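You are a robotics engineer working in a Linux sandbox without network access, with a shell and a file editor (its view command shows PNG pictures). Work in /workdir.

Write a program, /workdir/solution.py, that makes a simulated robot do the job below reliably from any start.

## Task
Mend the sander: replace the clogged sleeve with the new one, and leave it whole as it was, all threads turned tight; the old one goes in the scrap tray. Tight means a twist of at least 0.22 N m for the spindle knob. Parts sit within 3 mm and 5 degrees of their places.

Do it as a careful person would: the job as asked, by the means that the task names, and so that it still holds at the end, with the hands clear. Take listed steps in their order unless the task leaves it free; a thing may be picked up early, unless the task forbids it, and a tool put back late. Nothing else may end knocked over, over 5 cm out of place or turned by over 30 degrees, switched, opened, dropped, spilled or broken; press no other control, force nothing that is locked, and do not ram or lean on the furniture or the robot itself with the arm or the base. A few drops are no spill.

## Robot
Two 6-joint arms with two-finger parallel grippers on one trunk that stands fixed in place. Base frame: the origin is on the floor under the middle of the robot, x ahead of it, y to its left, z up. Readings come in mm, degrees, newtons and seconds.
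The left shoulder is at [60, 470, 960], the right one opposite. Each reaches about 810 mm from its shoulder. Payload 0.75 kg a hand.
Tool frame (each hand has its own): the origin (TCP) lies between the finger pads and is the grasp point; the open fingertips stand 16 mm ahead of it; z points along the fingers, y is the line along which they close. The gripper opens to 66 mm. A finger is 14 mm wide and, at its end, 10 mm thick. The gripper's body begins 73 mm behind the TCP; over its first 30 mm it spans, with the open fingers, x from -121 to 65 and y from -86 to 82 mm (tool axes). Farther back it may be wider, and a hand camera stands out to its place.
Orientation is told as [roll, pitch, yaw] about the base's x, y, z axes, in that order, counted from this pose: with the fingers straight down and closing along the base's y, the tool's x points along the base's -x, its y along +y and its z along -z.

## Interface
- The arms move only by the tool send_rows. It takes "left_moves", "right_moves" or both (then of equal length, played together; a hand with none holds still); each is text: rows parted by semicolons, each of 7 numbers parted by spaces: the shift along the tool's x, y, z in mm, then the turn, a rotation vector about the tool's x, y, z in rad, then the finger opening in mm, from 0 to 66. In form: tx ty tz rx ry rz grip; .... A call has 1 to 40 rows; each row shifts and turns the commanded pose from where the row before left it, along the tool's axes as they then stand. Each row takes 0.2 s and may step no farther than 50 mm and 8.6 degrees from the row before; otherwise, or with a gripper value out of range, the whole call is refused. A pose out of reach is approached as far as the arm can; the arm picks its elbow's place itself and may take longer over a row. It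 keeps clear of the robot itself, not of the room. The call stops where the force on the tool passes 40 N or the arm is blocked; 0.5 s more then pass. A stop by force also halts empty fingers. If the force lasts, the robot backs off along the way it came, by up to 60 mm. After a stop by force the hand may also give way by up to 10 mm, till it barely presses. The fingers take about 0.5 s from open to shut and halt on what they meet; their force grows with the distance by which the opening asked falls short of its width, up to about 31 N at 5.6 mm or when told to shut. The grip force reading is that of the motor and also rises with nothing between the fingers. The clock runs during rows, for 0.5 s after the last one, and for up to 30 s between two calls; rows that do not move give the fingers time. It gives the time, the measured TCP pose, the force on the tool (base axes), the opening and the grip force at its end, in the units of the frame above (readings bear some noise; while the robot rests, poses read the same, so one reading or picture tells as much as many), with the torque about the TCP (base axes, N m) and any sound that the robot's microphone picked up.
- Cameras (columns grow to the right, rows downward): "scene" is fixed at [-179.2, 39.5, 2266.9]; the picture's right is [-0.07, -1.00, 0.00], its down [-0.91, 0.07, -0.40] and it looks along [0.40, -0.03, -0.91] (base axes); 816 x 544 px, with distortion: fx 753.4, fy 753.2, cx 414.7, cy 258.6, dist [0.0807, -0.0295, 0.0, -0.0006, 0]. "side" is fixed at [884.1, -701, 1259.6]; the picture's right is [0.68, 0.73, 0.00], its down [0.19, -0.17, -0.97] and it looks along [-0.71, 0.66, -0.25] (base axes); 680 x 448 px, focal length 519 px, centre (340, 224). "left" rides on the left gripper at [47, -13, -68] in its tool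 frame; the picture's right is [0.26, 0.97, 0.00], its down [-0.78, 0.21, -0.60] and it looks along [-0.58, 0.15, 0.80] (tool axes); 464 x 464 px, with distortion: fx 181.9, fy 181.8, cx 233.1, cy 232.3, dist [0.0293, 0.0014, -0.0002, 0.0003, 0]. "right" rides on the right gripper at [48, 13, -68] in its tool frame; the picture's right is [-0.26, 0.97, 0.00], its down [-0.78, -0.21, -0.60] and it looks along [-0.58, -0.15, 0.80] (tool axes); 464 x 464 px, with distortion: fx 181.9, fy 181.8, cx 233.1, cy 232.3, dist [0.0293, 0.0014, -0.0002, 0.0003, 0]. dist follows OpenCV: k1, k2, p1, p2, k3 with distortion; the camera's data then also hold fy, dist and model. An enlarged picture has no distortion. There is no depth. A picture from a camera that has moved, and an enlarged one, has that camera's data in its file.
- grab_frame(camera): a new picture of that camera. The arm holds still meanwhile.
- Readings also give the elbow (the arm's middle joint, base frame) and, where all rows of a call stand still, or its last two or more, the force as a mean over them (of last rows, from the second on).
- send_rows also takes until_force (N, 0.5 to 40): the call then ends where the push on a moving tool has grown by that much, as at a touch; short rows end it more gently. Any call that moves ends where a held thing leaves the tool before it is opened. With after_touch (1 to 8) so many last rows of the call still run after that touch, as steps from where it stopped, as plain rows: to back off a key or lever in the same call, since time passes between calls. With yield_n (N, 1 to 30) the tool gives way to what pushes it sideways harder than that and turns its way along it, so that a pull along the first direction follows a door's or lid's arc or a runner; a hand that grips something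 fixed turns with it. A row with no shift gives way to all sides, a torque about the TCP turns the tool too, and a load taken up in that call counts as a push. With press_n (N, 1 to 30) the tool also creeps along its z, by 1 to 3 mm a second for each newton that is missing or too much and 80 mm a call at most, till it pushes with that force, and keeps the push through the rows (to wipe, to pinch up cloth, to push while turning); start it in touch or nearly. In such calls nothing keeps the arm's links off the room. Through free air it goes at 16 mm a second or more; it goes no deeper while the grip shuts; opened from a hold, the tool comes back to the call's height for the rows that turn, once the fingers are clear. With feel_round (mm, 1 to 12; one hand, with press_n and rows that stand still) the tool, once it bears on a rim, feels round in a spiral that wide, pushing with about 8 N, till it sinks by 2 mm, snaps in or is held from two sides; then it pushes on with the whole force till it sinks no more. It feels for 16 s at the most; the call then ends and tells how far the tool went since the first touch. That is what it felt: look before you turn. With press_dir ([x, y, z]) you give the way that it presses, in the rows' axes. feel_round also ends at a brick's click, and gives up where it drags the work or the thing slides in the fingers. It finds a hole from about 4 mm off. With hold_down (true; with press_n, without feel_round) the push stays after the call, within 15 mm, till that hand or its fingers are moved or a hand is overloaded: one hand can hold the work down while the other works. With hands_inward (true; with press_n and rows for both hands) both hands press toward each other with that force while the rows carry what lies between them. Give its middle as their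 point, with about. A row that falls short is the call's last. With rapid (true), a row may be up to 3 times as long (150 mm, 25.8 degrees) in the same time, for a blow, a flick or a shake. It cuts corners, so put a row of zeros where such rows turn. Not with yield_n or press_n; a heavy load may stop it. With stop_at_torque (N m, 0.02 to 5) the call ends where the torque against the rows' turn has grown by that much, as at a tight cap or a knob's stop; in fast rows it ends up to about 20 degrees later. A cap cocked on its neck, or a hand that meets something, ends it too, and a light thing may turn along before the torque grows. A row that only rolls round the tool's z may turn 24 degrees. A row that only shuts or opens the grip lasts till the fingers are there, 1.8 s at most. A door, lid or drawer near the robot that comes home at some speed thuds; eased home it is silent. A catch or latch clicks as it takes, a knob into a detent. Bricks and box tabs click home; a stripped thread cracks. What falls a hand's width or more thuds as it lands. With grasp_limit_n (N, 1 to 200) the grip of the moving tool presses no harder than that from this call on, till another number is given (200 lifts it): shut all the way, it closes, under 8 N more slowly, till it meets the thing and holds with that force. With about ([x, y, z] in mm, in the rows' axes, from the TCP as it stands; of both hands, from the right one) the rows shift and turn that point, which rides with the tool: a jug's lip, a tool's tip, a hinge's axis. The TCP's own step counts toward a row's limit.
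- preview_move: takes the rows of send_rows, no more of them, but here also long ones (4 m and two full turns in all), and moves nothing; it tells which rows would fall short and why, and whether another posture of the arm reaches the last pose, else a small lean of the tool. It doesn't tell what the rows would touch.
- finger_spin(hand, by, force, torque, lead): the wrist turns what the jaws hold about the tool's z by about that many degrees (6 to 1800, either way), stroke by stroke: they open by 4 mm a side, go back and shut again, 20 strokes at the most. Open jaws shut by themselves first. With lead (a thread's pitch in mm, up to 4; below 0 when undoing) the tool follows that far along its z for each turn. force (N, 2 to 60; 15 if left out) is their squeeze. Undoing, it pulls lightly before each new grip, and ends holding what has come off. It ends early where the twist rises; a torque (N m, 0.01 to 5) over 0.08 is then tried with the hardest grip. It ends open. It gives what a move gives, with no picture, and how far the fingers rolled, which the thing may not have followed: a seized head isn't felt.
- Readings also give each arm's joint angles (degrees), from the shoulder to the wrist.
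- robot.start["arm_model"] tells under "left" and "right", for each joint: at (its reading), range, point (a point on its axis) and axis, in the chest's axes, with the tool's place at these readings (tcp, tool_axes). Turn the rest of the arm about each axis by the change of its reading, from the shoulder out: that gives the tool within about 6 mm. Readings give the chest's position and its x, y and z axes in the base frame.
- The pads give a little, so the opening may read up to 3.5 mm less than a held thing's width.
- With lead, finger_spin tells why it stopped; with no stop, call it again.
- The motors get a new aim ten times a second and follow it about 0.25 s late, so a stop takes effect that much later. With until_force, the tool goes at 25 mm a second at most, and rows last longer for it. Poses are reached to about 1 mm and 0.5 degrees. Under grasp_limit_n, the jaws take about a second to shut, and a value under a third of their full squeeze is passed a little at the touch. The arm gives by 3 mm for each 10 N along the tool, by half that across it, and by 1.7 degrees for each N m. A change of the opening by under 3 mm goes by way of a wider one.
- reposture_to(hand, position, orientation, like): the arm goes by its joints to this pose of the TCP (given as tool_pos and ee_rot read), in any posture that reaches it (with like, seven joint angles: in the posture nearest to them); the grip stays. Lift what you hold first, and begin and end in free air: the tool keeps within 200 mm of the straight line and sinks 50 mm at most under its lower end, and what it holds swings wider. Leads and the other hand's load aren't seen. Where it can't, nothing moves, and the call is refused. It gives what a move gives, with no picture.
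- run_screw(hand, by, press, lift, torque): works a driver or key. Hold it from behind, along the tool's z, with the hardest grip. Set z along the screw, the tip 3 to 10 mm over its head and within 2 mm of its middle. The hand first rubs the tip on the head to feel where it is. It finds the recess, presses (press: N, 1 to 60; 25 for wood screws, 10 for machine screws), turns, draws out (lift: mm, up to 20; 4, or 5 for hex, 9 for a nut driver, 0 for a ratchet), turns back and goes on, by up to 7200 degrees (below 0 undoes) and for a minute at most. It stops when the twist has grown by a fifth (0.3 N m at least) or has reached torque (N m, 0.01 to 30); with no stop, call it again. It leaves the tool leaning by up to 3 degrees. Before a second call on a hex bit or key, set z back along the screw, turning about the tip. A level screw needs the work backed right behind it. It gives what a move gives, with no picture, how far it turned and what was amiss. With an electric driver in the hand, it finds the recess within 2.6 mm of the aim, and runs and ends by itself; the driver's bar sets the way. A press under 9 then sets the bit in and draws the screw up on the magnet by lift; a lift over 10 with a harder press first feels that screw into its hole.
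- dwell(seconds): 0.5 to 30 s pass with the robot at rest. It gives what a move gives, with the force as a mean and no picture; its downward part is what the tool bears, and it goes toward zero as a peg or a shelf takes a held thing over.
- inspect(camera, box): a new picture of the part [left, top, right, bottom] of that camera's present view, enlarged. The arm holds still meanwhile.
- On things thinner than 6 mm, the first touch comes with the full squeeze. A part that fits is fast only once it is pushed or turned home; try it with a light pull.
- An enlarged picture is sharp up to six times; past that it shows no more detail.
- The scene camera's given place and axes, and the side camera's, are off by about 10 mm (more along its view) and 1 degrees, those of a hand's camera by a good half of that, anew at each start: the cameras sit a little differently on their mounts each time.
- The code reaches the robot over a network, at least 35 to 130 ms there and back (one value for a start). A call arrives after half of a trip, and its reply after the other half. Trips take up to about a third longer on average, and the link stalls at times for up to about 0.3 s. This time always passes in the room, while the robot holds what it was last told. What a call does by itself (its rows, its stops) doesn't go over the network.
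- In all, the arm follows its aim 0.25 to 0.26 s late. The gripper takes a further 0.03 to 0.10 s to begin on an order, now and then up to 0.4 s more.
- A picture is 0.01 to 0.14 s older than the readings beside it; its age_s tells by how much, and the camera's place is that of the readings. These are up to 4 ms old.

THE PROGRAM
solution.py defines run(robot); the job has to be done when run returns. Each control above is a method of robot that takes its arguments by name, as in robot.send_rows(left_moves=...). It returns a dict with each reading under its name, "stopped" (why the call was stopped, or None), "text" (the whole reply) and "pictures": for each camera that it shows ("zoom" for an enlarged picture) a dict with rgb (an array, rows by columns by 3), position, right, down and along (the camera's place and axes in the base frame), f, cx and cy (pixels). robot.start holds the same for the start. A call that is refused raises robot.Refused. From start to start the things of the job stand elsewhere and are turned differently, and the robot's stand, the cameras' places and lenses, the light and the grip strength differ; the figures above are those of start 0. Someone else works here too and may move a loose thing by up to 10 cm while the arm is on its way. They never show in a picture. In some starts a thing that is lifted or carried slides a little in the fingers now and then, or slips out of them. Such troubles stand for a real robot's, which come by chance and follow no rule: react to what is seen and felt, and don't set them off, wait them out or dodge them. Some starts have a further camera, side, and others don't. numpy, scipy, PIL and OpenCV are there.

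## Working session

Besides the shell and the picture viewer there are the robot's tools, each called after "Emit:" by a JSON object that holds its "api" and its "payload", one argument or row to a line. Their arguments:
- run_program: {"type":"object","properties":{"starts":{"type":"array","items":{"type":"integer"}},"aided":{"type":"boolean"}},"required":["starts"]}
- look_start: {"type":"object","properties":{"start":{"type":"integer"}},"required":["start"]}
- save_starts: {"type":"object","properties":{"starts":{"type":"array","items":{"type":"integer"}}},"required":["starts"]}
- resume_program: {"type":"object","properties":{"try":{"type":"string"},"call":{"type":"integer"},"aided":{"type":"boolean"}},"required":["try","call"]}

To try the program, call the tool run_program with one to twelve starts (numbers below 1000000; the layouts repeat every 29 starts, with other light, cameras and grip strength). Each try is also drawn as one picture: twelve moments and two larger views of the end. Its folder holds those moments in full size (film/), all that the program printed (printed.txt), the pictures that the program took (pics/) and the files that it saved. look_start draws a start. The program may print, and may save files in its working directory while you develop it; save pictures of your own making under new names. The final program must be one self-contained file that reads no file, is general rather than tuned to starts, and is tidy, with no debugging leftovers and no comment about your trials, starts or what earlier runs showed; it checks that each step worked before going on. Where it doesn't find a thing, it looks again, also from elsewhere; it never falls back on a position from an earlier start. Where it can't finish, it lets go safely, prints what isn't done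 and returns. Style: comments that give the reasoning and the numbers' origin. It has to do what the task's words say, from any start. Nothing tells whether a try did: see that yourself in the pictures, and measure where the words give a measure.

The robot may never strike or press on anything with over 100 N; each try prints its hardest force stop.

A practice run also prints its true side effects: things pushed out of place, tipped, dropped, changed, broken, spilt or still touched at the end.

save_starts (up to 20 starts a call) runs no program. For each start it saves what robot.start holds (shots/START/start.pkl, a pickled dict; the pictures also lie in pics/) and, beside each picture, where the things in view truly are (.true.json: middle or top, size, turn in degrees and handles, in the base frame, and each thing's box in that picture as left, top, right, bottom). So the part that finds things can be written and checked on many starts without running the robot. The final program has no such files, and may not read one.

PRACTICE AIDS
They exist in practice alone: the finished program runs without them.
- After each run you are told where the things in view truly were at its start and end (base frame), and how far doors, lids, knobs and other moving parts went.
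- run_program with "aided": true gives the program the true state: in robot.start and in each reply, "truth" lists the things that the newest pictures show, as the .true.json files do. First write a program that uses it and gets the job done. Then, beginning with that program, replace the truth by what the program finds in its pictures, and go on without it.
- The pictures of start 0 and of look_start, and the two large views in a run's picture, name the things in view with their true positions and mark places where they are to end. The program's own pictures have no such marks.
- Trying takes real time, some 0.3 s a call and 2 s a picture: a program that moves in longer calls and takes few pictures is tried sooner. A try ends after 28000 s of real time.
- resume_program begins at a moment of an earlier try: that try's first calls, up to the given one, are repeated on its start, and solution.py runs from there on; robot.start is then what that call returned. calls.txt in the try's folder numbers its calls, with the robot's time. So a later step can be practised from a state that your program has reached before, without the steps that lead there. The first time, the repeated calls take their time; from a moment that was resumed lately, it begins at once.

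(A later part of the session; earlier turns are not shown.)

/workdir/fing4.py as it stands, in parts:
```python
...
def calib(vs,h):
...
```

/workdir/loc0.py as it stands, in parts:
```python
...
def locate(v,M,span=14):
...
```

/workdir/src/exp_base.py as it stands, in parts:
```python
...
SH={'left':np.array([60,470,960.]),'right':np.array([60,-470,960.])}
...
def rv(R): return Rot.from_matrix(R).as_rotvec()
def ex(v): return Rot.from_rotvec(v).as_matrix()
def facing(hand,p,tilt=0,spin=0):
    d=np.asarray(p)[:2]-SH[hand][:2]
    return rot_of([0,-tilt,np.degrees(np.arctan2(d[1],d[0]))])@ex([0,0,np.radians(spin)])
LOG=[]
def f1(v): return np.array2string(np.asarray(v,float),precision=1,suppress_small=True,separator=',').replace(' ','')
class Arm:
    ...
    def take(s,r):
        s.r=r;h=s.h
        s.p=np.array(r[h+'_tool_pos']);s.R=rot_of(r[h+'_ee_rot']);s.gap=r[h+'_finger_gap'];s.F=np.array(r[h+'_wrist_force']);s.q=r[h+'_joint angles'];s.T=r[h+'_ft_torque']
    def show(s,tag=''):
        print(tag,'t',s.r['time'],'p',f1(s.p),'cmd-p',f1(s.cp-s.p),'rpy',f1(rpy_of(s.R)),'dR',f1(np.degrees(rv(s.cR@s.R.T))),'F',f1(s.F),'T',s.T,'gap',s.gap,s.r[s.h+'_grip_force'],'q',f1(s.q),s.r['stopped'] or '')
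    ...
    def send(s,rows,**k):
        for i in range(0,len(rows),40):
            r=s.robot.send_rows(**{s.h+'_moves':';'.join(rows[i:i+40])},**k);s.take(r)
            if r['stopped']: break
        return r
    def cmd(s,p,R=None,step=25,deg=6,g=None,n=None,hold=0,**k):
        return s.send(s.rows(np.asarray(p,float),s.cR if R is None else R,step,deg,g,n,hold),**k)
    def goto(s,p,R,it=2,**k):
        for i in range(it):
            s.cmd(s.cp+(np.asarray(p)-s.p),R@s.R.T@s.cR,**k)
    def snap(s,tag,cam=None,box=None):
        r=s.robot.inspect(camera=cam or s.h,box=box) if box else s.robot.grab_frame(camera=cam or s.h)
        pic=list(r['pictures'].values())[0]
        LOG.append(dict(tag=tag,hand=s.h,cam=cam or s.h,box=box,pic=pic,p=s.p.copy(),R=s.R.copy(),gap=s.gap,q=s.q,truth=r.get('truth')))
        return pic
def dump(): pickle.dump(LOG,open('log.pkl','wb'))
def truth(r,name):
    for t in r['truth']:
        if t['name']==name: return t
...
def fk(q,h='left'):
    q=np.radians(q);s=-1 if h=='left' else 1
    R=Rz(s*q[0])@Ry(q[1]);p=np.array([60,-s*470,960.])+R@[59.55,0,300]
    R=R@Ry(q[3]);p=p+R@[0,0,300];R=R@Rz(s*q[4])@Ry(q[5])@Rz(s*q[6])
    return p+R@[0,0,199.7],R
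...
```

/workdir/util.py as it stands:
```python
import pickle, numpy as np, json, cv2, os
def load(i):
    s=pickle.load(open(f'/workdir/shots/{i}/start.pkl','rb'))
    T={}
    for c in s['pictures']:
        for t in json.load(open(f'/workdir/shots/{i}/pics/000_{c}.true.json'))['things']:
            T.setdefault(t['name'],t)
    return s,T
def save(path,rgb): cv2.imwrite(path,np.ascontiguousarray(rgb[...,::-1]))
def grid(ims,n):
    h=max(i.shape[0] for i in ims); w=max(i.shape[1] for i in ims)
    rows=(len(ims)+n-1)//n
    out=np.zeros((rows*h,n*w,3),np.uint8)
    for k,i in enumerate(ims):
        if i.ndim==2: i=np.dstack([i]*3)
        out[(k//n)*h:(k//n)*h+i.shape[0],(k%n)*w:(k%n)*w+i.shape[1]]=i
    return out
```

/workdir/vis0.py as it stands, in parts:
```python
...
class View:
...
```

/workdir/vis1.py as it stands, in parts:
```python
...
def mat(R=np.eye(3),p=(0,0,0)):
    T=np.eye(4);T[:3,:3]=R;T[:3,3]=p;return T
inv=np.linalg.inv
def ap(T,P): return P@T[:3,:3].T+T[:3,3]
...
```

```bash
cd /workdir && cat fing.py fing2.py fing3.py fing4.py; cat shots/0/pics/*scene.true.json
```

```text
from util import *; from vis0 import *
from scipy.optimize import least_squares
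from scipy.ndimage import gaussian_filter1d
NOM={'left':(np.array([47.2,-12.6,-68.]),np.array([[.2568,.9665,0],[-.775,.206,-.5975],[-.5775,.1535,.8018]]).T)}
def nominal(s,h):
    v=View(s['pictures'][h]);R=rot_of(s[h+'_ee_rot']);return R.T@(v.p-np.array(s[h+'_tool_pos'])),R.T@v.R
def segs(m,gap,side):
    # m: zt, xa, xb, y0, t, E1 back (x,y) at z=-25, E3 back (x,y) at z=-25
    zt,xa,xb,y0,t,x1,y1,x3,y3=m
    f=lambda x,y,z:np.array([x,side*(gap/2+y),z])
    A1=f(xa,y0+t,zt);A=f(xa,y0,zt);B=f(xb,y0,zt)
    return [(A1,f(x1,y1,-25),np.linspace(.08,1,24)),(A,B,np.linspace(.2,.8,8)),(B,f(x3,y3,-25),np.linspace(.08,1,24))]
def pts(m,gap):
    P=[];T=[]
    for side in(-1,1):
        for k,(a,b,t) in enumerate(segs(m,gap,side)):
            P.append(a+np.outer(t,b-a));sg=side*(1 if k==0 else -1)
            T.append(np.tile((b-a)/np.linalg.norm(b-a)*sg,(len(t),1)))
    return np.vstack(P),np.vstack(T)
def proj(v,cp,cR,P): return v.pix((P-cp)@cR)
def normals(v,cp,cR,P,T):
    u=proj(v,cp,cR,P);d=proj(v,cp,cR,P+.1*T)-u;d/=np.linalg.norm(d,axis=1,keepdims=True)
    return u,np.stack([d[:,1],-d[:,0]],1)
def search(v,u,n,rng):
    s=np.arange(-rng-2,rng+2.01,.5);pr=samp(v.grey,u[:,None]+s[None,:,None]*n[:,None])
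    g=gaussian_filter1d(pr,1.6,axis=1,order=1)*2
    g=g[:,4:-4];s=s[4:-4];k=np.clip(g.argmax(1),1,len(s)-2);i=np.arange(len(k))
    a,b,c=g[i,k-1],g[i,k],g[i,k+1];d=np.clip(.5*(a-c)/np.minimum(a-2*b+c,-1e-6),-1,1)
    return u+(s[k]+d*.5)[:,None]*n,b
if __name__=='__main__':
    L=pickle.load(open('runs/004_start0/log.pkl','rb'))
    v=View(L[2]['pic']);cp0,cR0=NOM['left'];cR0=L[2]['R'].T@v.R
    obs={(-1,0):[(233,488),(0,512)],(-1,1):[(242,491),(236,568)],(-1,2):[(236,568),(60,810)],(1,0):[(778,625),(927,708)],(1,1):[(775,627),(740,686)],(1,2):[(740,686),(793,920)]}
    def res(x):
        m=[16,x[0],-x[0],0,x[1],x[2],x[3],x[4],0];cp=x[5:8];r=[]
        for (side,k),us in obs.items():
            a,b,_=segs(m,66,side)[k];pa,pb=proj(v,cp,cR0,np.array([a,b]));d=(pb-pa)/np.linalg.norm(pb-pa)
            for j,u in enumerate(us):
                e=np.array(u)/2-pa;r.append(e[0]*d[1]-e[1]*d[0])
        return r
    o=least_squares(res,[5,1,10,15,-10,45,-18,-62]);print(o.x.round(2),o.fun.round(2))
from fing import *
cRn=np.array([[.2559,.9667,0],[-.7758,.2053,-.5967],[-.5768,.1527,.8025]]).T
U,_,V=np.linalg.svd(cRn);cRn=U@V;cpn=np.array([47.55,-12.55,-68.5])
def coarse(views,m,cp,cR,span=12,st=2):
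    best=None;g=np.arange(-span,span+.1,st);D=np.array(np.meshgrid(g,g,g)).reshape(3,-1).T;sc=np.zeros(len(D))
    for v,gap in views:
        P,T=pts(m,gap);u,n=normals(v,cp,cR,P,T);U=v.pix((P[None]-cp-D[:,None])@cR);k=v.f[0]/182*2.5*st/2
        G=np.sqrt(v.grey)
        sc+=np.clip(samp(G,U+k*n)-samp(G,U-k*n),-3,3).mean(1)
    return cp+D[sc.argmax()],sc.max()/len(views)
def draw(v,m,gap,cp,cR,k=2):
    im=cv2.resize(((v.rgb/255)**.6*255).astype(np.uint8),None,fx=k,fy=k,interpolation=cv2.INTER_CUBIC)
    P,T=pts(m,gap);u,n=normals(v,cp,cR,P,T)
    for a,b in zip(u,n):
        cv2.circle(im,tuple(np.round((a+.5)*k-.5).astype(int).tolist()),1,(255,0,0),-1)
    return im
if __name__=='__main__':
    L=pickle.load(open('runs/004_start0/log.pkl','rb'))
    v=View(L[2]['pic'])
    obs={(-1,0):[(233,488),(0,512)],(-1,1):[(242,491),(236,568)],(-1,2):[(236,568),(60,810)],(1,0):[(778,625),(927,708)],(1,1):[(775,627),(740,686)],(1,2):[(740,686),(793,920)]}
    def res(x):
        m=[16,x[0],-x[0],0,x[1],x[2],x[3],x[4],x[8]];cp=x[5:8];r=[]
        for (side,k),us in obs.items():
            a,b,_=segs(m,66,side)[k];pa,pb=proj(v,cp,cRn,np.array([a,b]));d=(pb-pa)/np.linalg.norm(pb-pa)
            for j,u in enumerate(us):
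                e=np.array(u)/2-.5-pa;r.append(e[0]*d[1]-e[1]*d[0])
        return r
    o=least_squares(res,[5,1,10,15,-10,45,-18,-62,0]);print(o.x.round(2),o.fun.round(2));x=o.x
    m=np.array([16,x[0],-x[0],0,x[1],x[2],x[3],x[4],x[8]])
    ims=[]
    for s in (1,4,6):
        L=pickle.load(open(f'runs/005_start{s}/log.pkl','rb'))
        vs=[(View(l['pic']),l['gap']) for l in L if l['tag'][0]=='z']
        cp,sc=coarse(vs[:1],m,cpn,cRn,st=1.5);print(cp,sc)
        ims+=[draw(v,m,g,cp,cRn,1) for v,g in vs]
    save('v/f.png',grid(ims,4))
from fing2 import *
L=pickle.load(open('runs/005_start1/log.pkl','rb'));Z=[l for l in L if l['tag'][0]=='z']
O=[(Z[0],{(-1,0):[(100,131),(0,141)],(-1,1):[(104,133),(104,168)],(-1,2):[(104,168),(0,355)],(1,0):[(381,201),(463,247)],(1,1):[(378,202),(363,227)],(1,2):[(363,227),(415,463)]}),
(Z[3],{(-1,0):[(199,156),(0,212)],(-1,1):[(203,158),(203,188)],(-1,2):[(203,188),(108,463)],(1,0):[(298,180),(463,293)],(1,1):[(295,181),(282,208)],(1,2):[(282,208),(296,463)]})]
def res(x):
    m=[16,x[0],-x[0],0,x[1],x[2],x[3],x[4],x[8]];cp=x[5:8];r=[]
    for l,obs in O:
        v=View(l['pic'])
        for (side,k),us in obs.items():
            a,b,_=segs(m,l['gap'],side)[k];pa,pb=proj(v,cp,cRn,np.array([a,b]));d=(pb-pa)/np.linalg.norm(pb-pa)
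            for j,u in enumerate(us):
                e=np.array(u)-pa;r.append(e[0]*d[1]-e[1]*d[0])
    return r+[x[1]-1]
o=least_squares(res,[5,1,10,15,-10,45,-18,-62,0]);print(o.x.round(2),o.fun.round(1));x=o.x
m=np.array([16,x[0],-x[0],0,x[1],x[2],x[3],x[4],x[8]])
sets=[]
for s in (1,4,6,9,13,15):
    L=pickle.load(open(f'runs/005_start{s}/log.pkl','rb'))
    vs=[(View(l['pic']),l['gap']) for l in L if l['tag'][0]=='z']
    cp,sc=coarse(vs,m,cpn,cRn,st=1.5);print(cp,sc);sets.append([vs,cp,np.zeros(3)])
for rng in (8,5,3,2,2):
    obs=[]
    for j,(vs,cp,w) in enumerate(sets):
        for v,g in vs:
            P,T=pts(m,g);u,n=normals(v,cp,ex(w)@cRn,P,T);e,st=search(v,u,n,rng)
            ok=(st>6)&(u>4).all(1)&(u<459).all(1);obs.append((j,v,g,e,n,ok))
    def unpack(x): return np.array([16,x[0],-x[0],x[6],1.,x[2],x[3],x[4],x[5]]),x[7:].reshape(-1,6)
    def res(x):
        mm,C=unpack(x);r=[]
        for j,v,g,e,n,ok in obs:
            r.append(((proj(v,C[j,:3],ex(C[j,3:])@cRn,pts(mm,g)[0])-e)*n).sum(1)[ok])
        return np.concatenate(r+[C[:,3:].ravel()/np.radians(.6)*.5,[x[1]]])
    x0=np.r_[m[1],0,m[5:9],m[3],np.concatenate([np.r_[c,w] for _,c,w in sets])]
    o=least_squares(res,x0,loss='cauchy',f_scale=.5);m,C=unpack(o.x)
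    for j,s in enumerate(sets): s[1]=C[j,:3];s[2]=C[j,3:]
    print(m.round(2),np.median(abs(o.fun)),np.percentile(abs(o.fun),90))
print(np.c_[C[:,:3]-cpn,np.degrees(C[:,3:])].round(2),(C[:,:3]-cpn).mean(0))
ims=[]
for vs,cp,w in sets[:2]: ims+=[draw(v,m,g,cp,ex(w)@cRn,1) for v,g in vs]
save('v/f.png',grid(ims,4));pickle.dump((m,C),open('fm.pkl','wb'))
from fing2 import *
m,_=pickle.load(open('fm.pkl','rb'))
M=np.diag([1,-1,1.])
def calib(vs,h):
    cp0=cpn if h=='left' else M@cpn
    cR0=cRn if h=='left' else M@cRn@np.diag([-1,1,1.])
    cp,sc=coarse(vs,m,cp0+[-2,0,0],cR0,span=16,st=2);w=np.zeros(3)
    for rng in (5,3,2):
        obs=[]
        for v,g in vs:
            P,T=pts(m,g);u,n=normals(v,cp,ex(w)@cR0,P,T);e,st=search(v,u,n,rng)
            ok=(st>5)&(u>4).all(1)&(u<459).all(1);obs.append((v,P[ok],e[ok],n[ok]))
        def res(x): return np.concatenate([((proj(v,x[:3],ex(x[3:])@cR0,P)-e)*n).sum(1) for v,P,e,n in obs]+[x[3:]/np.radians(.4)*.5])
        o=least_squares(res,np.r_[cp,w],loss='cauchy',f_scale=.4);cp=o.x[:3];w=o.x[3:]
    return cp-cp0,np.degrees(w),(abs(o.fun[:-3])<.5).sum()
if __name__=='__main__':
  for h in('left','right'):
    D=[]
    for i in range(40):
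        s,T=load(i);d,w,n=calib([(View(s['pictures'][h]),66)],h);D.append(np.r_[d,w,n])
    D=np.array(D);ok=D[:,6]>55;print(h,ok.sum(),D[ok].mean(0).round(2),D[ok].std(0).round(2),abs(D[ok]).max(0).round(1));print(D[[1,4,6,9,13,15]].round(1))
{"time_s": 0.0, "things": [{"name": "spindle sander", "centre": [357.0, 145.0, 984.0], "size": [200.0, 200.0, 192.0], "yaw": -98.0, "tilt": 0, "foot_top_z": [888.0, 1080.0], "box": [280, 238, 397, 345]}, {"name": "new sleeve", "centre": [510.0, -16.0, 926.0], "size": [55.0, 55.0, 76.0], "yaw": -87.0, "tilt": 0, "foot_top_z": [888.0, 964.0], "box": [405, 198, 434, 240]}, {"name": "drum washer", "centre": [357.0, 145.0, 1047.0], "size": [56.0, 56.0, 9.0], "yaw": -98.0, "tilt": 0, "foot_top_z": [1043.0, 1052.0], "box": [320, 257, 352, 287]}, {"name": "spacer collar", "centre": [357.0, 145.0, 1059.0], "size": [22.0, 22.0, 14.0], "yaw": -98.0, "tilt": 0, "foot_top_z": [1052.0, 1066.0]}, {"name": "spindle knob", "centre": [357.0, 145.0, 1076.0], "size": [39.0, 37.0, 20.0], "yaw": -98.0, "tilt": 0, "foot_top_z": [1066.0, 1086.0], "box": [323, 253, 346, 275]}, {"name": "clogged sleeve", "centre": [357.0, 145.0, 1004.0], "size": [55.0, 55.0, 76.0], "yaw": -98.0, "tilt": 0, "foot_top_z": [966.0, 1042.0], "box": [322, 274, 355, 302]}, {"name": "tray", "top": [445.0, -232.0, 892.0], "size": [124.0, 124.0], "yaw": -83.0}, {"name": "scrap tray", "centre": [445.0, -232.0, 903.0], "size": [130.0, 130.0, 30.0], "yaw": -83.0, "tilt": 0, "foot_top_z": [888.0, 918.0], "box": [492, 210, 571, 282]}, {"name": "hand brush", "centre": [590.0, -650.0, 939.0], "size": [284.0, 36.0, 78.0], "yaw": -85.0, "tilt": 0, "foot_top_z": [900.0, 978.0], "handles": [[583.0, -566.0, 963.0]], "box": [664, 138, 805, 166]}]}
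```

View /workdir/start0/pics/000_side.png

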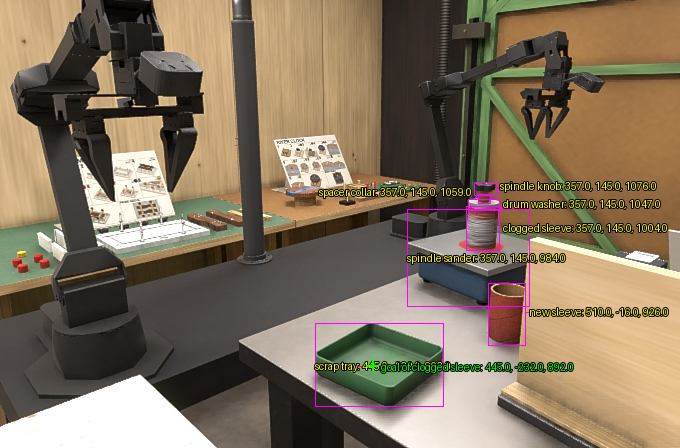

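View /workdir/v/e1.png

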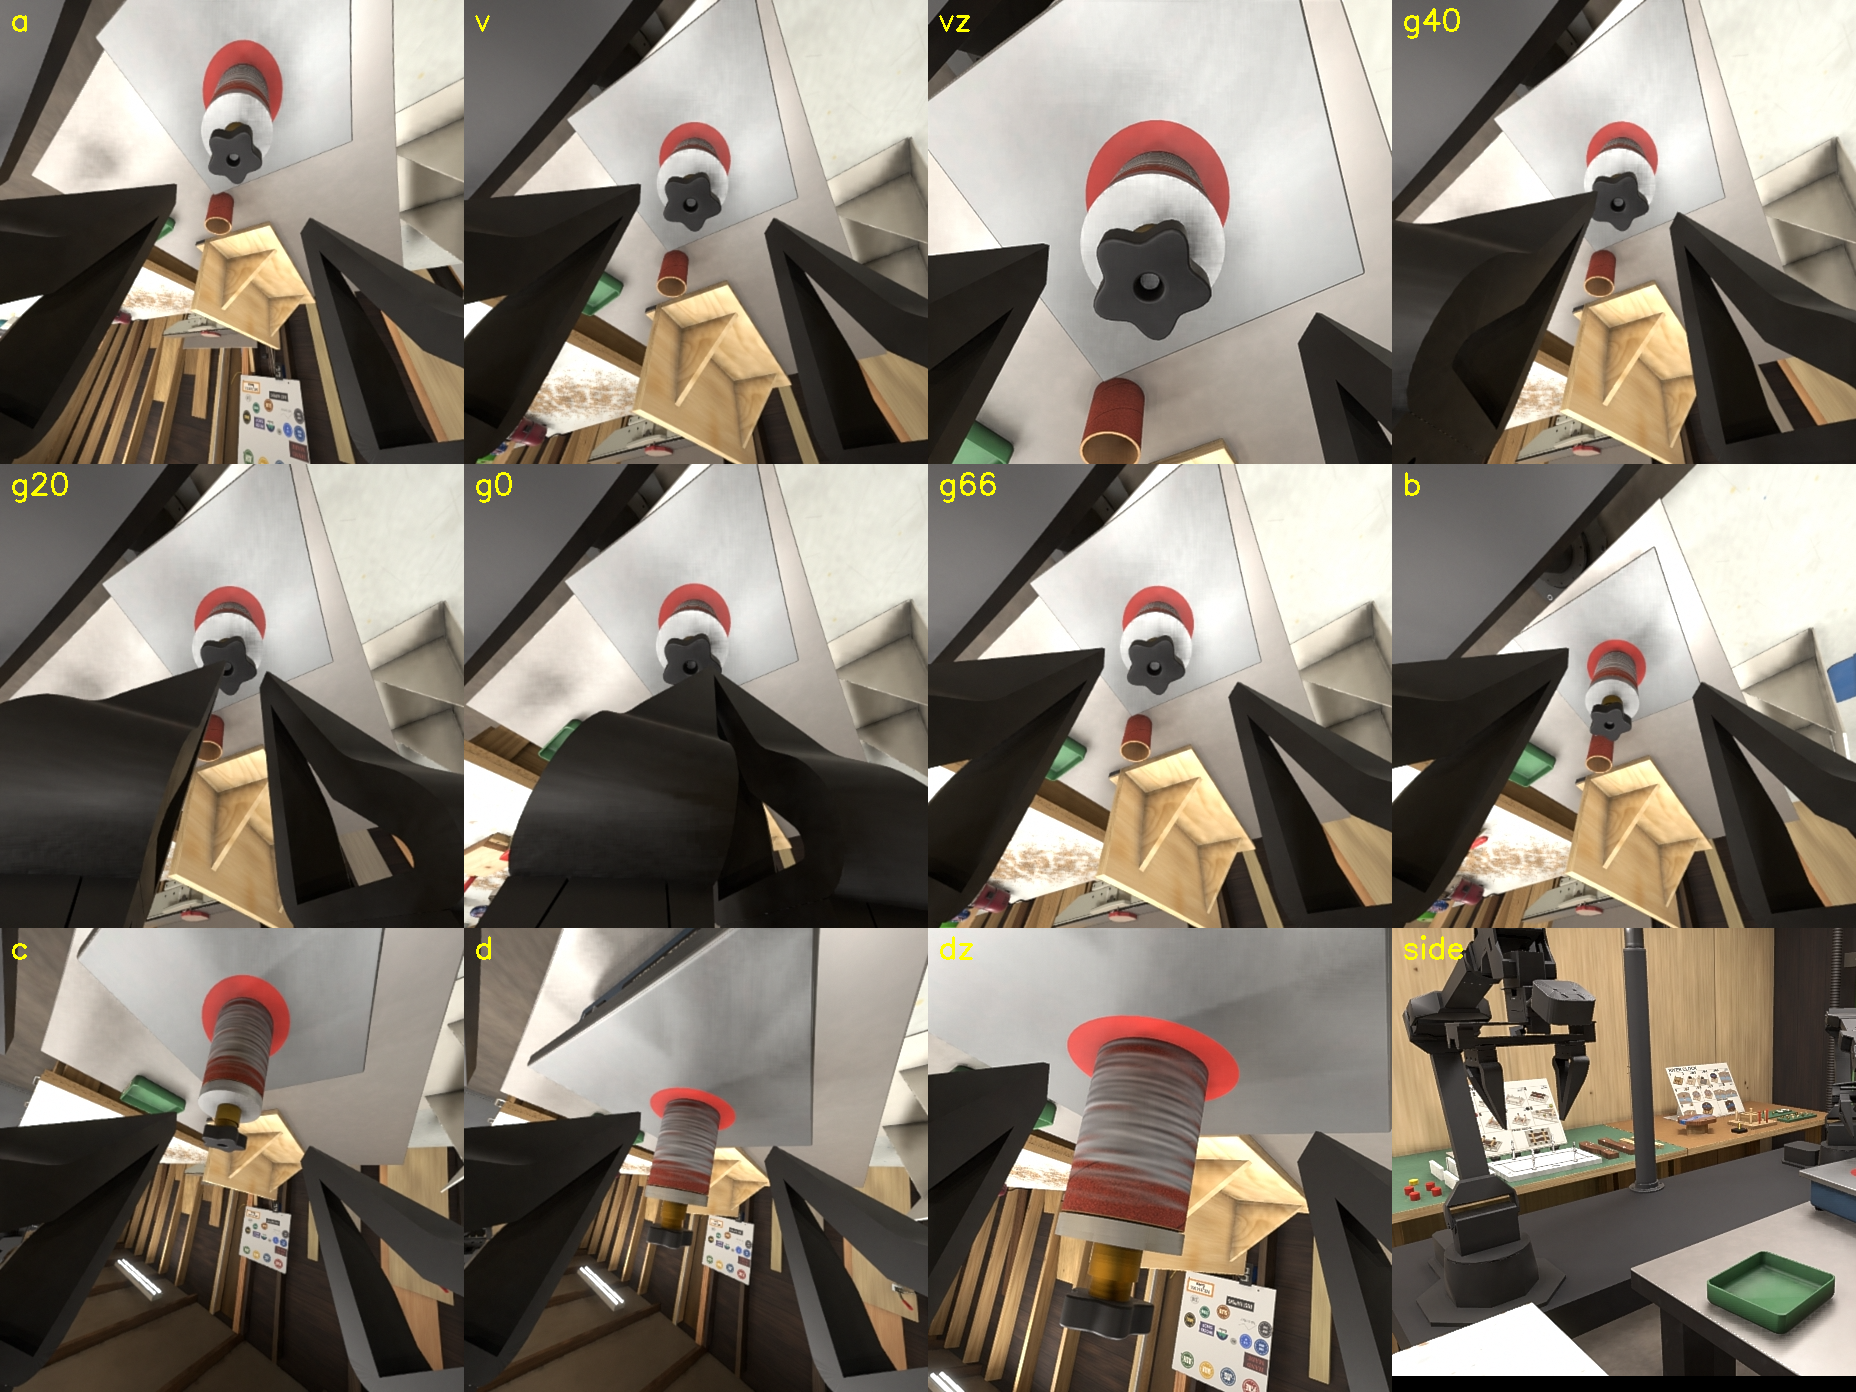

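```bash
cd /workdir && cat src/e1.py src/e2.py src/e4.py; nproc; free -g; python -V; python -c "import cv2,scipy,numpy;print(cv2.__version__,scipy.__version__,numpy.__version__)"
```

```text
def run(robot):
    A=Arm(robot,'left');S=np.array(truth(robot.start,'spindle sander')['centre']);S[2]=0
    Z=np.array([0,0,1.])
    A.show('start')
    A.cmd(S+1160*Z,facing('left',S,20));A.show('cmd');A.snap('a')
    A.goto(S+1160*Z,facing('left',S,20),1);A.show('g1')
    A.goto(S+1160*Z,facing('left',S,20),1);A.show('g2')
    A.goto(S+1160*Z,facing('left',S,20),1);A.show('g3')
    A.goto(S+1125*Z,facing('left',S,0),1);A.show('v1')
    A.goto(S+1125*Z,facing('left',S,0),1);A.show('v2');A.snap('v')
    A.snap('vz',box=[116,60,348,292])
    for g in (40,20,0,66):
        A.cmd(A.cp,g=g,hold=2);A.show('g%d'%g);A.snap('g%d'%g)
    for ax in range(3):
        for d in (1,1,1,1,1,-1,-1,-1,-1,-1,-1,-1,1,1):
            v=np.zeros(3);v[ax]=d
            A.cmd(A.cp+v);print(ax,d,f1(A.p),f1(A.cp-A.p),f1(A.F))
    u=(S-SH['left'])*[1,1,0];u/=np.linalg.norm(u)
    A.goto(S+1140*Z-60*u,facing('left',S,0));A.show('b');A.snap('b')
    A.goto(S+1120*Z-70*u,facing('left',S,45));A.show('c');A.snap('c')
    A.goto(S+1040*Z-90*u,facing('left',S,45));A.show('d');A.snap('d')
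    A.snap('dz',box=[116,116,348,348])
    A.snap('side',cam='side');A.snap('scene',cam='scene')
    dump()
def run(robot):
    Z=np.array([0,0,1.])
    S=np.array(truth(robot.start,'spindle sander')['centre']);S[2]=0
    A=Arm(robot,'left')
    u=(S-SH['left'])*[1,1,0];u/=np.linalg.norm(u)
    A.cmd(S+1170*Z-70*u,facing('left',S,25));A.snap('a')
    for tag,z,b,t,sp in [('b',1130,50,10,0),('c',1105,10,5,0),('d',1130,60,45,0),('e',1105,10,5,60),('f',1105,10,5,-60),('g',1150,30,60,0)]:
        A.goto(S+z*Z-b*u,facing('left',S,t,sp),1);A.show(tag);A.snap(tag)
    A.goto(S+1130*Z+40*u+[100,0,0],facing('left',S,25),1)
    A.cmd([480,330,1130],rot_of([0,0,-20]));A.show('cal')
    for g in (66,54,40,22):
        A.cmd(A.cp,g=g,hold=2);A.snap('g%d'%g);A.snap('z%d'%g,box=[116,116,348,348])
    dump()
def run(robot):
    out=[];txt=[]
    for h,PP in (('left',(([400,130,1130],25),([400,130,1110],0))),('right',(([400,-60,1130],45),))):
      A=Arm(robot,h)
      for P,t in PP:
        R=facing(h,P,t)
        r=robot.reposture_to(hand=h,position=P,orientation=list(rpy_of(R)));A.take(r);txt.append(r['text']);A.cp=np.array(P,float);A.cR=R
        q0=ik(A.cp,A.cR,h);q=q0.copy();out.append(np.r_[q,A.q,A.F,A.T,A.r['time']])
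        for d in [1]*4+[-1]*10+[1]*10+[-1]*4:
            q+=d*np.array([.15,.35,0,.3,.2,-.3,.2]);A.cmd(*fk(q,h));out.append(np.r_[q,A.q,A.F,A.T,A.r['time']])
      if h=='left': A.cmd([300,400,1160],facing(h,[300,400]))
    np.save('fr.npy',out);open('t.txt','w').write('\n\n'.join(txt))
2
               total        used        free      shared  buff/cache   available
Mem:               3           0           3           0           0           3
Swap:              0           0           0
Python 3.13.15
4.12.0 1.16.1 2.3.5
```

```bash
cd /workdir && python - <<'E'
import pickle,numpy as np
m,C=pickle.load(open('fm.pkl','rb'));print(m.round(3).tolist())
E
cat > src/exp_vis.py <<'E'
from scipy.optimize import least_squares
from scipy.ndimage import gaussian_filter1d
np.set_printoptions(suppress=True,linewidth=170)
E
sed -n '7,$p' vis0.py >> src/exp_vis.py
sed -n '5,$p' vis1.py >> src/exp_vis.py
sed -n '4,/^if __name__/p' loc0.py | sed '$d' >> src/exp_vis.py
sed -n '/^def segs/,/^if __name__/p' fing.py | sed '$d' >> src/exp_vis.py
sed -n '2,/^def draw/p' fing2.py | sed '$d' >> src/exp_vis.py
python - <<'E'
import pickle,numpy as np
m,C=pickle.load(open('/workdir/fm.pkl','rb'))
s=open('/workdir/fing4.py').read().split("if __name__")[0].split('\n',2)[2].replace('M=np','MIR=np').replace('M@','MIR@')
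open('/workdir/src/exp_vis.py','a').write('m=np.array(%s)\n'%m.round(3).tolist()+s.replace("return cp-cp0,np.degrees(w),","return mat(ex(w)@cR0,cp+[3.4,0,0]),")+'''
Z=np.array([0,0,1.])
def see(A,X,W,tag):
    v=View(A.snap(tag));p,R=fk(A.q,A.h);M,n,obs=locate(v,inv(mat(R,p)@X)@W)
    W2=mat(R,p)@X@M;print(tag,n,f1(W2[:3,3]),f1(np.degrees(rv(W2[:3,:3]))));return W2
''')
E
cat > src/e5.py <<'E'
def run(robot):
    t=truth(robot.start,'spindle sander');W=mat(ex([0,0,np.radians(t['yaw']+90)]),[*t['centre'][:2],966]);S=W[:3,3]
    A=Arm(robot,'left');u=(S-SH['left'])*[1,1,0];u/=np.linalg.norm(u)
    A.cmd(S+200*Z-70*u,facing('left',S,25))
    X,n=calib([(View(A.snap('a')),66)],'left');print(n,X.round(3))
    W=see(A,X,W,'a')
    Rk=W[:3,:3]@ex([0,0,-rv(W[:3,:3])[2]])@facing('left',S,0)
    A.goto(ap(W,150*Z),Rk,1);A.show()
    W=see(A,X,W,'b');Rk=W[:3,:3]@ex([0,0,-rv(W[:3,:3])[2]])@facing('left',S,0)
    A.goto(ap(W,135*Z),Rk,1);A.show();W=see(A,X,W,'c')
    A.goto(ap(W,118*Z),Rk,1);A.show();W=see(A,X,W,'d');print(ap(inv(W),A.p))
    A.snap('dz',box=[116,116,348,348])
    r=robot.finger_spin(hand='left',by=-360,lead=-1.5,force=20,torque=.6);A.take(r);print(r['text']);A.show();print([(k,r[k]) for k in r if not k.startswith(('left','right','chest','text','truth'))])
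    A.snap('e');print(LOG[-1]['truth'])
    dump();pickle.dump((X,W),open('xw.pkl','wb'))
E
cat src/exp_base.py src/exp_vis.py src/e5.py > solution.py && python -c "import solution"
```

```text
[16.0, 5.129, -5.129, 0.048, 1.0, 12.666, 20.336, -19.898, 4.06]
```

Emit:
{"api": "run_program", "payload": {
  "starts": [0],
  "aided": true
}}

```text
start 0: the program ran to its end; ended at 61 s after 12 calls; force stops 0; side effects: none; picture: runs/008_start0/film.png
truly, at the start (base frame, mm): spindle sander middle [357.0, 145.0, 984.0], turned -98.0 degrees; new sleeve middle [510.0, -16.0, 926.0], turned -87.0 degrees; drum washer middle [357.0, 145.0, 1047.0], turned -98.0 degrees; spacer collar middle [357.0, 145.0, 1059.0], turned -98.0 degrees; spindle knob middle [357.0, 145.0, 1076.0], turned -98.0 degrees; clogged sleeve middle [357.0, 145.0, 1004.0], turned -98.0 degrees; tray top [445.0, -232.0, 892.0], turned -83.0 degrees; scrap tray middle [445.0, -232.0, 903.0], turned -83.0 degrees; hand brush middle [590.0, -650.0, 939.0], turned -85.0 degrees
truly, at the end (base frame, mm): spindle sander middle [357.0, 145.0, 984.0], turned -98.0 degrees; new sleeve middle [510.0, -16.0, 926.0], turned -87.0 degrees; drum washer middle [357.0, 145.0, 1048.0], turned -98.0 degrees; spacer collar middle [357.0, 146.0, 1059.0], turned -98.0 degrees; spindle knob middle [357.0, 145.0, 1077.0], turned -98.0 degrees; clogged sleeve middle [357.0, 145.0, 1004.0], turned -98.0 degrees; tray top [445.0, -232.0, 892.0], turned -83.0 degrees; scrap tray middle [445.0, -232.0, 903.0], turned -83.0 degrees; hand brush middle [590.0, -650.0, 939.0], turned -85.0 degrees
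6,1.8] T [0.03, 0.04, 0.03] gap 66.0 0.0 q [48.9,16.1,0.,63.8,-1.,97.1,1.] 
d 96 [361.6,133.2,966.] [-2.3,-3.3,-5.]
[  0.49634351  -2.62060944 119.17850269]
time: 60.4
left_tool_pos: [355.7, 135.8, 1092.0]
left_ee_rot: [-3.5, 0.1, 69.8]
left_wrist_force: [2.0, -1.3, 1.9]
left_mean force: [0.1, -0.12, 0.45]
left_ft_torque: [0.03, 0.03, 0.01]
left_finger_gap: 57.6
left_grip_force: 0.1
left_joint angles: [49.1, 16.3, 0.0, 62.1, -1.7, 98.6, 118.6]
left_elbow: [150.3, 363.2, 1229.7]
right_tool_pos: [300.2, -470.7, 1156.2]
right_ee_rot: [-0.1, 1.0, -0.3]
right_wrist_force: [-0.2, -1.0, -0.6]
right_mean force: [0.13, 0.01, -0.1]
right_ft_torque: [-0.01, 0.01, 0.01]
right_finger_gap: 65.9
right_grip_force: 0.0
right_joint angles: [-0.1, -19.0, 0.0, 90.9, -0.1, 109.1, 0.2]
right_elbow: [18.8, -469.9, 1263.4]
chest position: [0.4, -0.5, 960.7]
chest axes: [[1.0, 0.0, 0.0], [0.0, 1.0, 0.0], [0.0, 0.0, 1.0]]
fingers rolled: -360.0
strokes: 5
 t 60.4 p [355.7,135.8,1092.] cmd-p [-2.3,2.5,3.6] rpy [-3.5,0.1,69.8] dR [6.1,-4.6,-117.] F [2.,-1.3,1.9] T [0.03, 0.03, 0.01] gap 57.6 0.1 q [49.1,16.3,0.,62.1,-1.7,98.6,118.6] 
[('stopped', None), ('time', 60.4), ('fingers rolled', -360.0), ('strokes', 5), ('pictures', {})]
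[{'name': 'spindle sander', 'centre': [357.0, 145.0, 984.0], 'size': [200.0, 200.0, 192.0], 'yaw': -98.0, 'tilt': 0, 'foot_top_z': [888.0, 1080.0]}, {'name': 'new sleeve', 'centre': [510.0, -16.0, 926.0], 'size': [55.0, 55.0, 76.0], 'yaw': -87.0, 'tilt': 0, 'foot_top_z': [888.0, 964.0]}, {'name': 'drum washer', 'centre': [357.0, 145.0, 1048.0], 'size': [56.0, 56.0, 9.0], 'yaw': -98.0, 'tilt': 0, 'foot_top_z': [1043.0, 1052.0]}, {'name': 'spacer collar', 'centre': [357.0, 146.0, 1059.0], 'size': [22.0, 22.0, 14.0], 'yaw': -98.0, 'tilt': 0, 'foot_top_z': [1052.0, 1066.0]}, {'name': 'spindle knob', 'centre': [357.0, 145.0, 1077.0], 'size': [39.0, 37.0, 20.0], 'yaw': -98.0, 'tilt': 0, 'foot_top_z': [1067.0, 1087.0]}, {'name': 'clogged sleeve', 'centre': [357.0, 145.0, 1004.0], 'size': [55.0, 55.0, 76.0], 'yaw': -98.0, 'tilt': 0, 'foot_top_z': [966.0, 1042.0]}, {'name': 'tray', 'top': [445.0, -232.0, 892.0], 'size': [124.0, 124.0], 'yaw': -83.0}, {'name': 'scrap tray', 'centre': [445.0, -232.0, 903.0], 'size': [130.0, 130.0, 30.0], 'yaw': -83.0, 'tilt': 0, 'foot_top_z': [888.0, 918.0]}, {'name': 'hand brush', 'centre': [590.0, -650.0, 939.0], 'size': [284.0, 36.0, 78.0], 'yaw': -85.0, 'tilt': 0, 'foot_top_z': [900.0, 978.0], 'handles': [[583.0, -566.0, 963.0]]}]
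```

```bash
cd /workdir && head -30 runs/008_start0/printed.txt; ls runs/008_start0 runs/008_start0/film; cat runs/008_start0/calls.txt | cut -c1-200; cat > show.py <<'E'
import sys
from util import *
def sheet(run,tags=None,n=4,out='v/f.png',k=1):
    L=pickle.load(open(f'runs/{run}/log.pkl','rb'));ims=[]
    for l in L:
        if tags is None or l['tag'] in tags:
            im=l['pic']['rgb'].copy()
            if k!=1: im=cv2.resize(im,None,fx=k,fy=k,interpolation=cv2.INTER_AREA)
            cv2.putText(im,l['tag'],(5,22),0,.7,(255,255,0),2);ims.append(im)
    save(out,grid(ims,min(n,len(ims))))
if __name__=='__main__': sheet(sys.argv[1],sys.argv[2:] or None)
E
python show.py 008_start0
```

```text
99 [[  0.258  -0.783  -0.566  44.883]
 [  0.966   0.215   0.142 -15.726]
 [  0.011  -0.584   0.812 -63.599]
 [  0.      0.      0.      1.   ]]
a 124 [364.3,132.7,973.8] [-2.1,-1.5,-5.4]
 t 5.9 p [362.5,134.4,1121.3] cmd-p [0.2,-1.,5.4] rpy [-0.1,-2.5,-47.6] dR [-0.9,0.,-0.1] F [-2.1,2.6,-2.5] T [0.01, 0.01, 0.0] gap 66.0 0.1 q [48.,20.1,0.,50.7,0.,106.8,0.4] 
b 116 [362.5,132.2,965.7] [-1.3,-2.8,-4.9]
 t 7.4 p [357.8,132.3,1094.2] cmd-p [-1.6,2.4,11.7] rpy [0.7,-1.9,-47.8] dR [-1.5,-0.9,0.1] F [3.1,-4.,1.9] T [0.04, 0.06, 0.0] gap 66.0 0.0 q [48.9,18.8,0.,57.6,-0.7,101.7,0.9] 
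c 101 [361.3,131.8,966.2] [-1.9,-3.2,-5.1]
 t 8.9 p [355.1,135.5,1085.] cmd-p [-1.7,2.8,10.6] rpy [0.9,-3.,-47.8] dR [-1.3,-1.,0.3] F [2.8,-2.6,1.8] T [0.03, 0.04, 0.03] gap 66.0 0.0 q [48.9,16.1,0.,63.8,-1.,97.1,1.] 
d 96 [361.6,133.2,966.] [-2.3,-3.3,-5.]
[  0.49634351  -2.62060944 119.17850269]
time: 60.4
left_tool_pos: [355.7, 135.8, 1092.0]
left_ee_rot: [-3.5, 0.1, 69.8]
left_wrist_force: [2.0, -1.3, 1.9]
left_mean force: [0.1, -0.12, 0.45]
left_ft_torque: [0.03, 0.03, 0.01]
left_finger_gap: 57.6
left_grip_force: 0.1
left_joint angles: [49.1, 16.3, 0.0, 62.1, -1.7, 98.6, 118.6]
left_elbow: [150.3, 363.2, 1229.7]
right_tool_pos: [300.2, -470.7, 1156.2]
right_ee_rot: [-0.1, 1.0, -0.3]
right_wrist_force: [-0.2, -1.0, -0.6]
right_mean force: [0.13, 0.01, -0.1]
right_ft_torque: [-0.01, 0.01, 0.01]
right_finger_gap: 65.9
right_grip_force: 0.0
right_joint angles: [-0.1, -19.0, 0.0, 90.9, -0.1, 109.1, 0.2]
runs/008_start0:
calls.txt
film
film.png
log.pkl
pics
printed.txt
solution.py
xw.pkl

runs/008_start0/film:
00_0s.png
01_0s.png
02_6s.png
03_6s.png
04_6s.png
05_6s.png
06_60s.png
07_60s.png
08_60s.png
09_60s.png
10_61s.png
11_61s.png
1 3.0 s send_rows
2 3.2 s grab_frame
3 3.6 s grab_frame
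4 5.9 s send_rows
5 6.0 s grab_frame
6 7.4 s send_rows
7 7.5 s grab_frame
8 8.9 s send_rows
9 9.0 s grab_frame
10 9.5 s inspect
11 60.4 s finger_spin
12 60.5 s grab_frame
```

View /workdir/v/f.png

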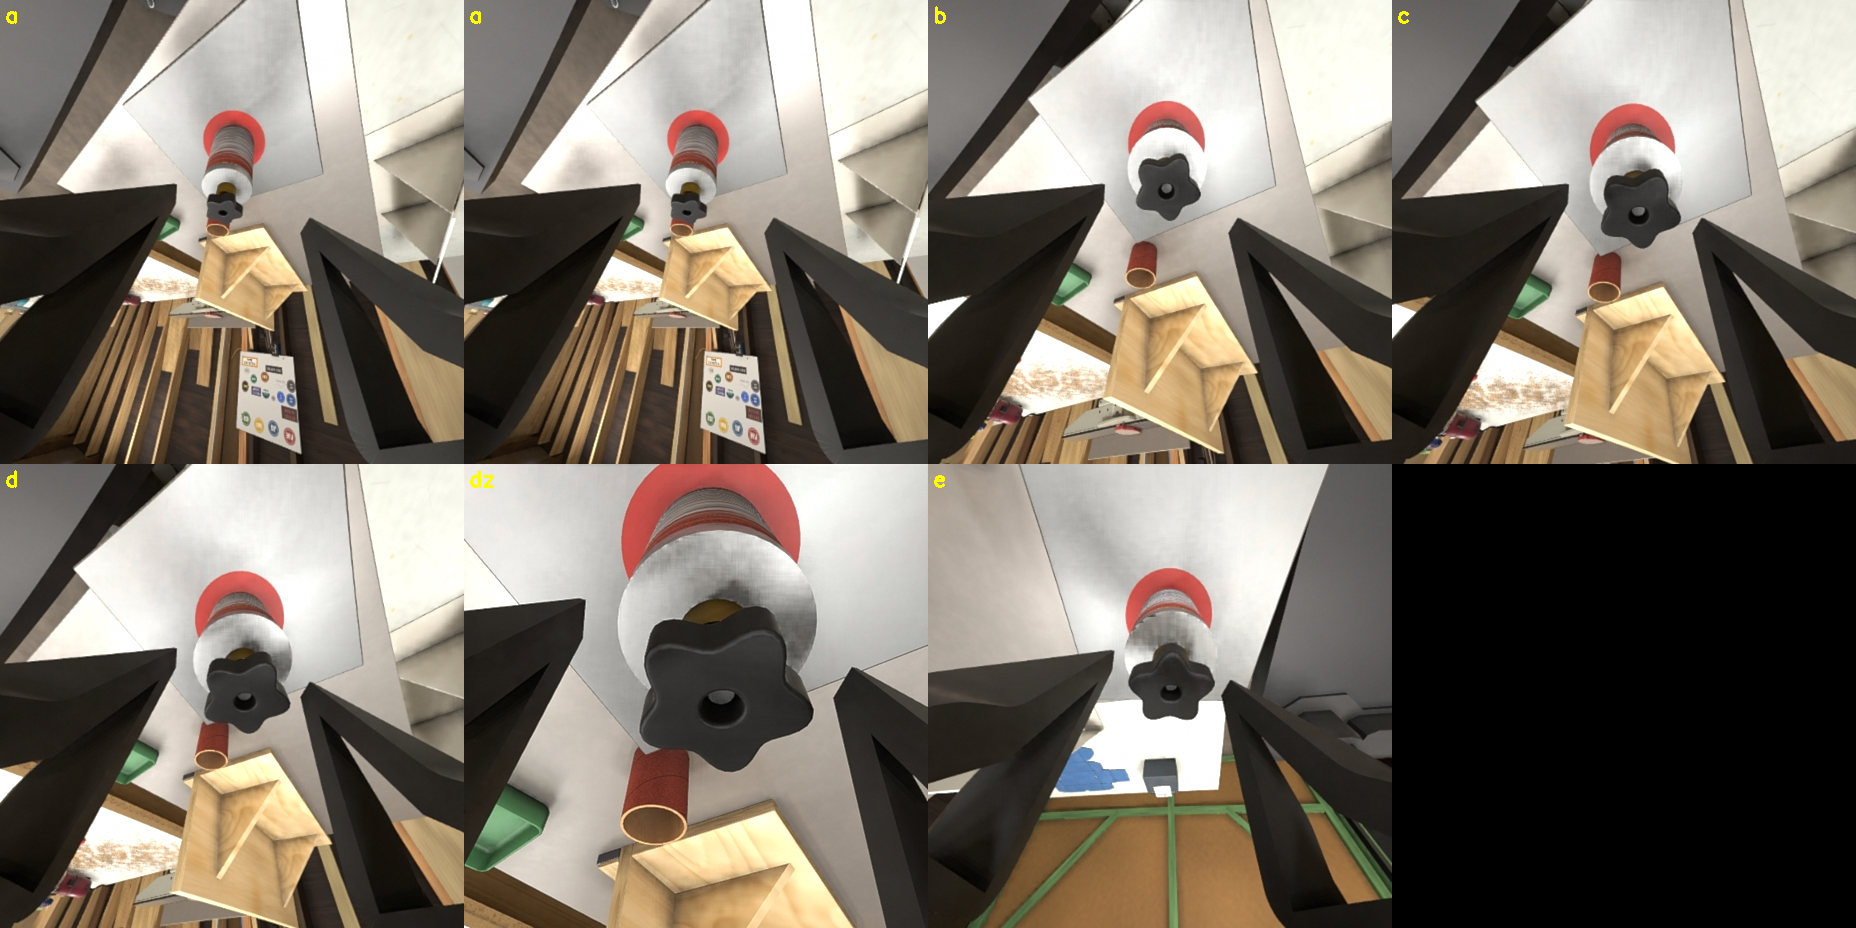

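View /workdir/runs/008_start0/film.png

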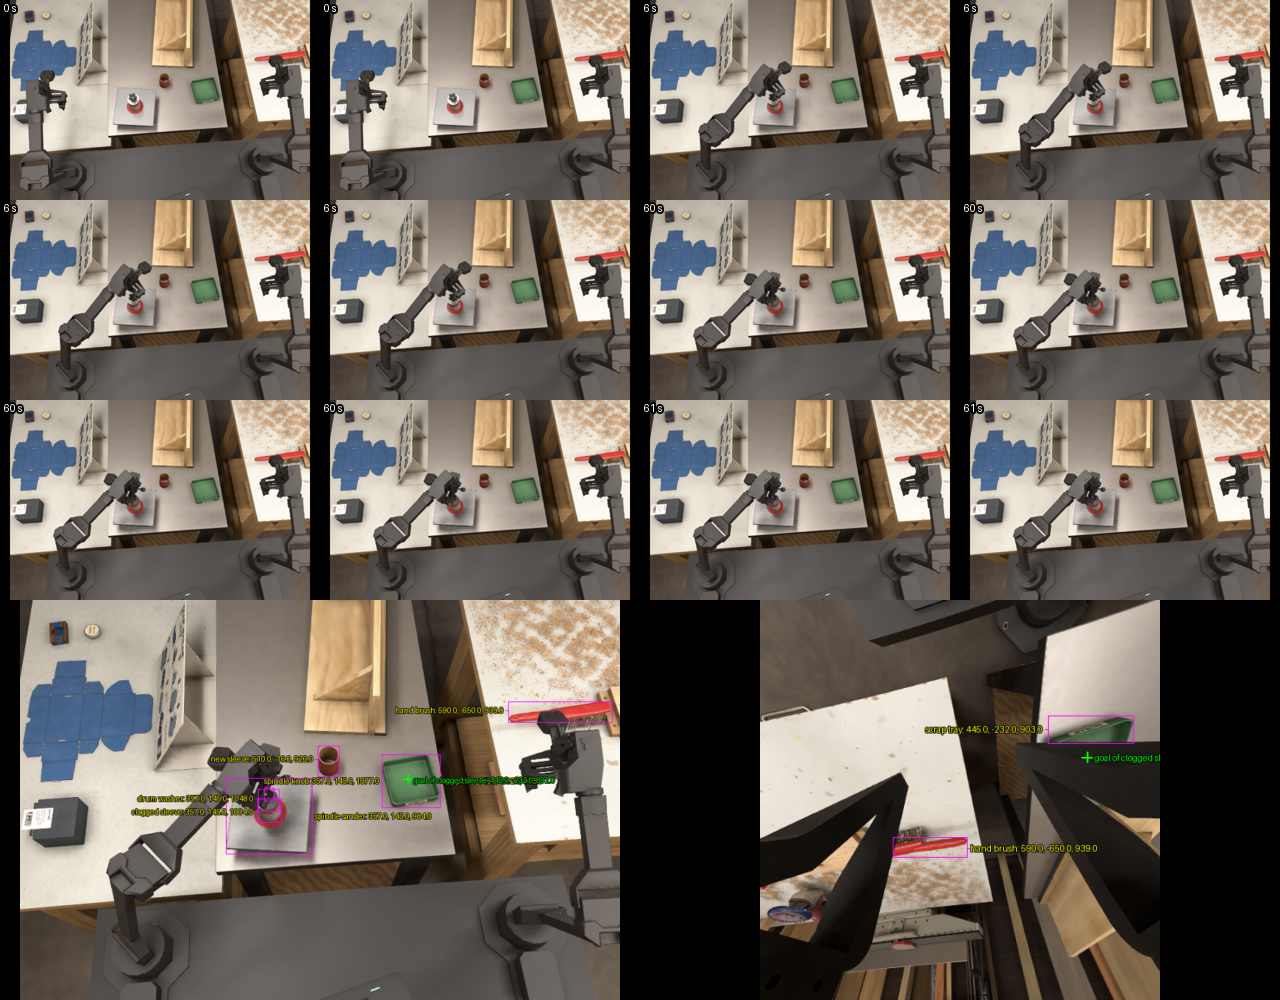

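```bash
cd /workdir && cat > src/e6.py <<'E'
def kn(A):
    r=A.robot.grab_frame(camera='scene');t=truth(r,'spindle knob') or truth(A.robot.grab_frame(camera='left'),'spindle knob');return t and (t['centre'],t['yaw'],t['tilt'])
def roll(A,deg,**k):
    n=int(np.ceil(abs(deg)/18));rows=['0 0 0 0 0 %.4f %.1f'%(np.radians(deg/n),A.g)]*n;A.cR=A.cR@ex([0,0,np.radians(deg)]);return A.send(rows,**k)
def grip(A,g,**k):
    A.g=g;return A.send(['0 0 0 0 0 0 %.1f'%g]*2,**k)
def run(robot):
    A=Arm(robot,'left');A.cp=A.p+[-1.7,2.8,10.6];A.cR=ex(np.radians([-1.3,-1,.3]))@A.R
    A.cmd(A.cp+[1,-1,-5]);A.show('n')
    for k in range(6):
        grip(A,0,grasp_limit_n=8);print(k,A.gap,A.r['left_grip_force'],f1(A.p),f1(A.F),kn(A))
        if k<2:A.snap('g%d'%k)
        grip(A,50);roll(A,12)
    roll(A,-72-144);A.show('r')
    for k in range(9):
        grip(A,0,grasp_limit_n=200);g=A.gap
        for j in range(2):
            roll(A,-144) if 0 else None
        if k==0:
            grip(A,50);roll(A,288);grip(A,0)
        roll(A,-144);a=(f1(A.F),A.T);roll(A,-144);print(k,g,A.gap,f1(A.p),a,f1(A.F),A.T,A.r['stopped'],kn(A))
        if k==3: break
        grip(A,50);roll(A,288)
    A.snap('e');dump()
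E
cat src/exp_base.py src/exp_vis.py src/e6.py > solution.py && python -c "import solution"
```

```text
(no output)
```

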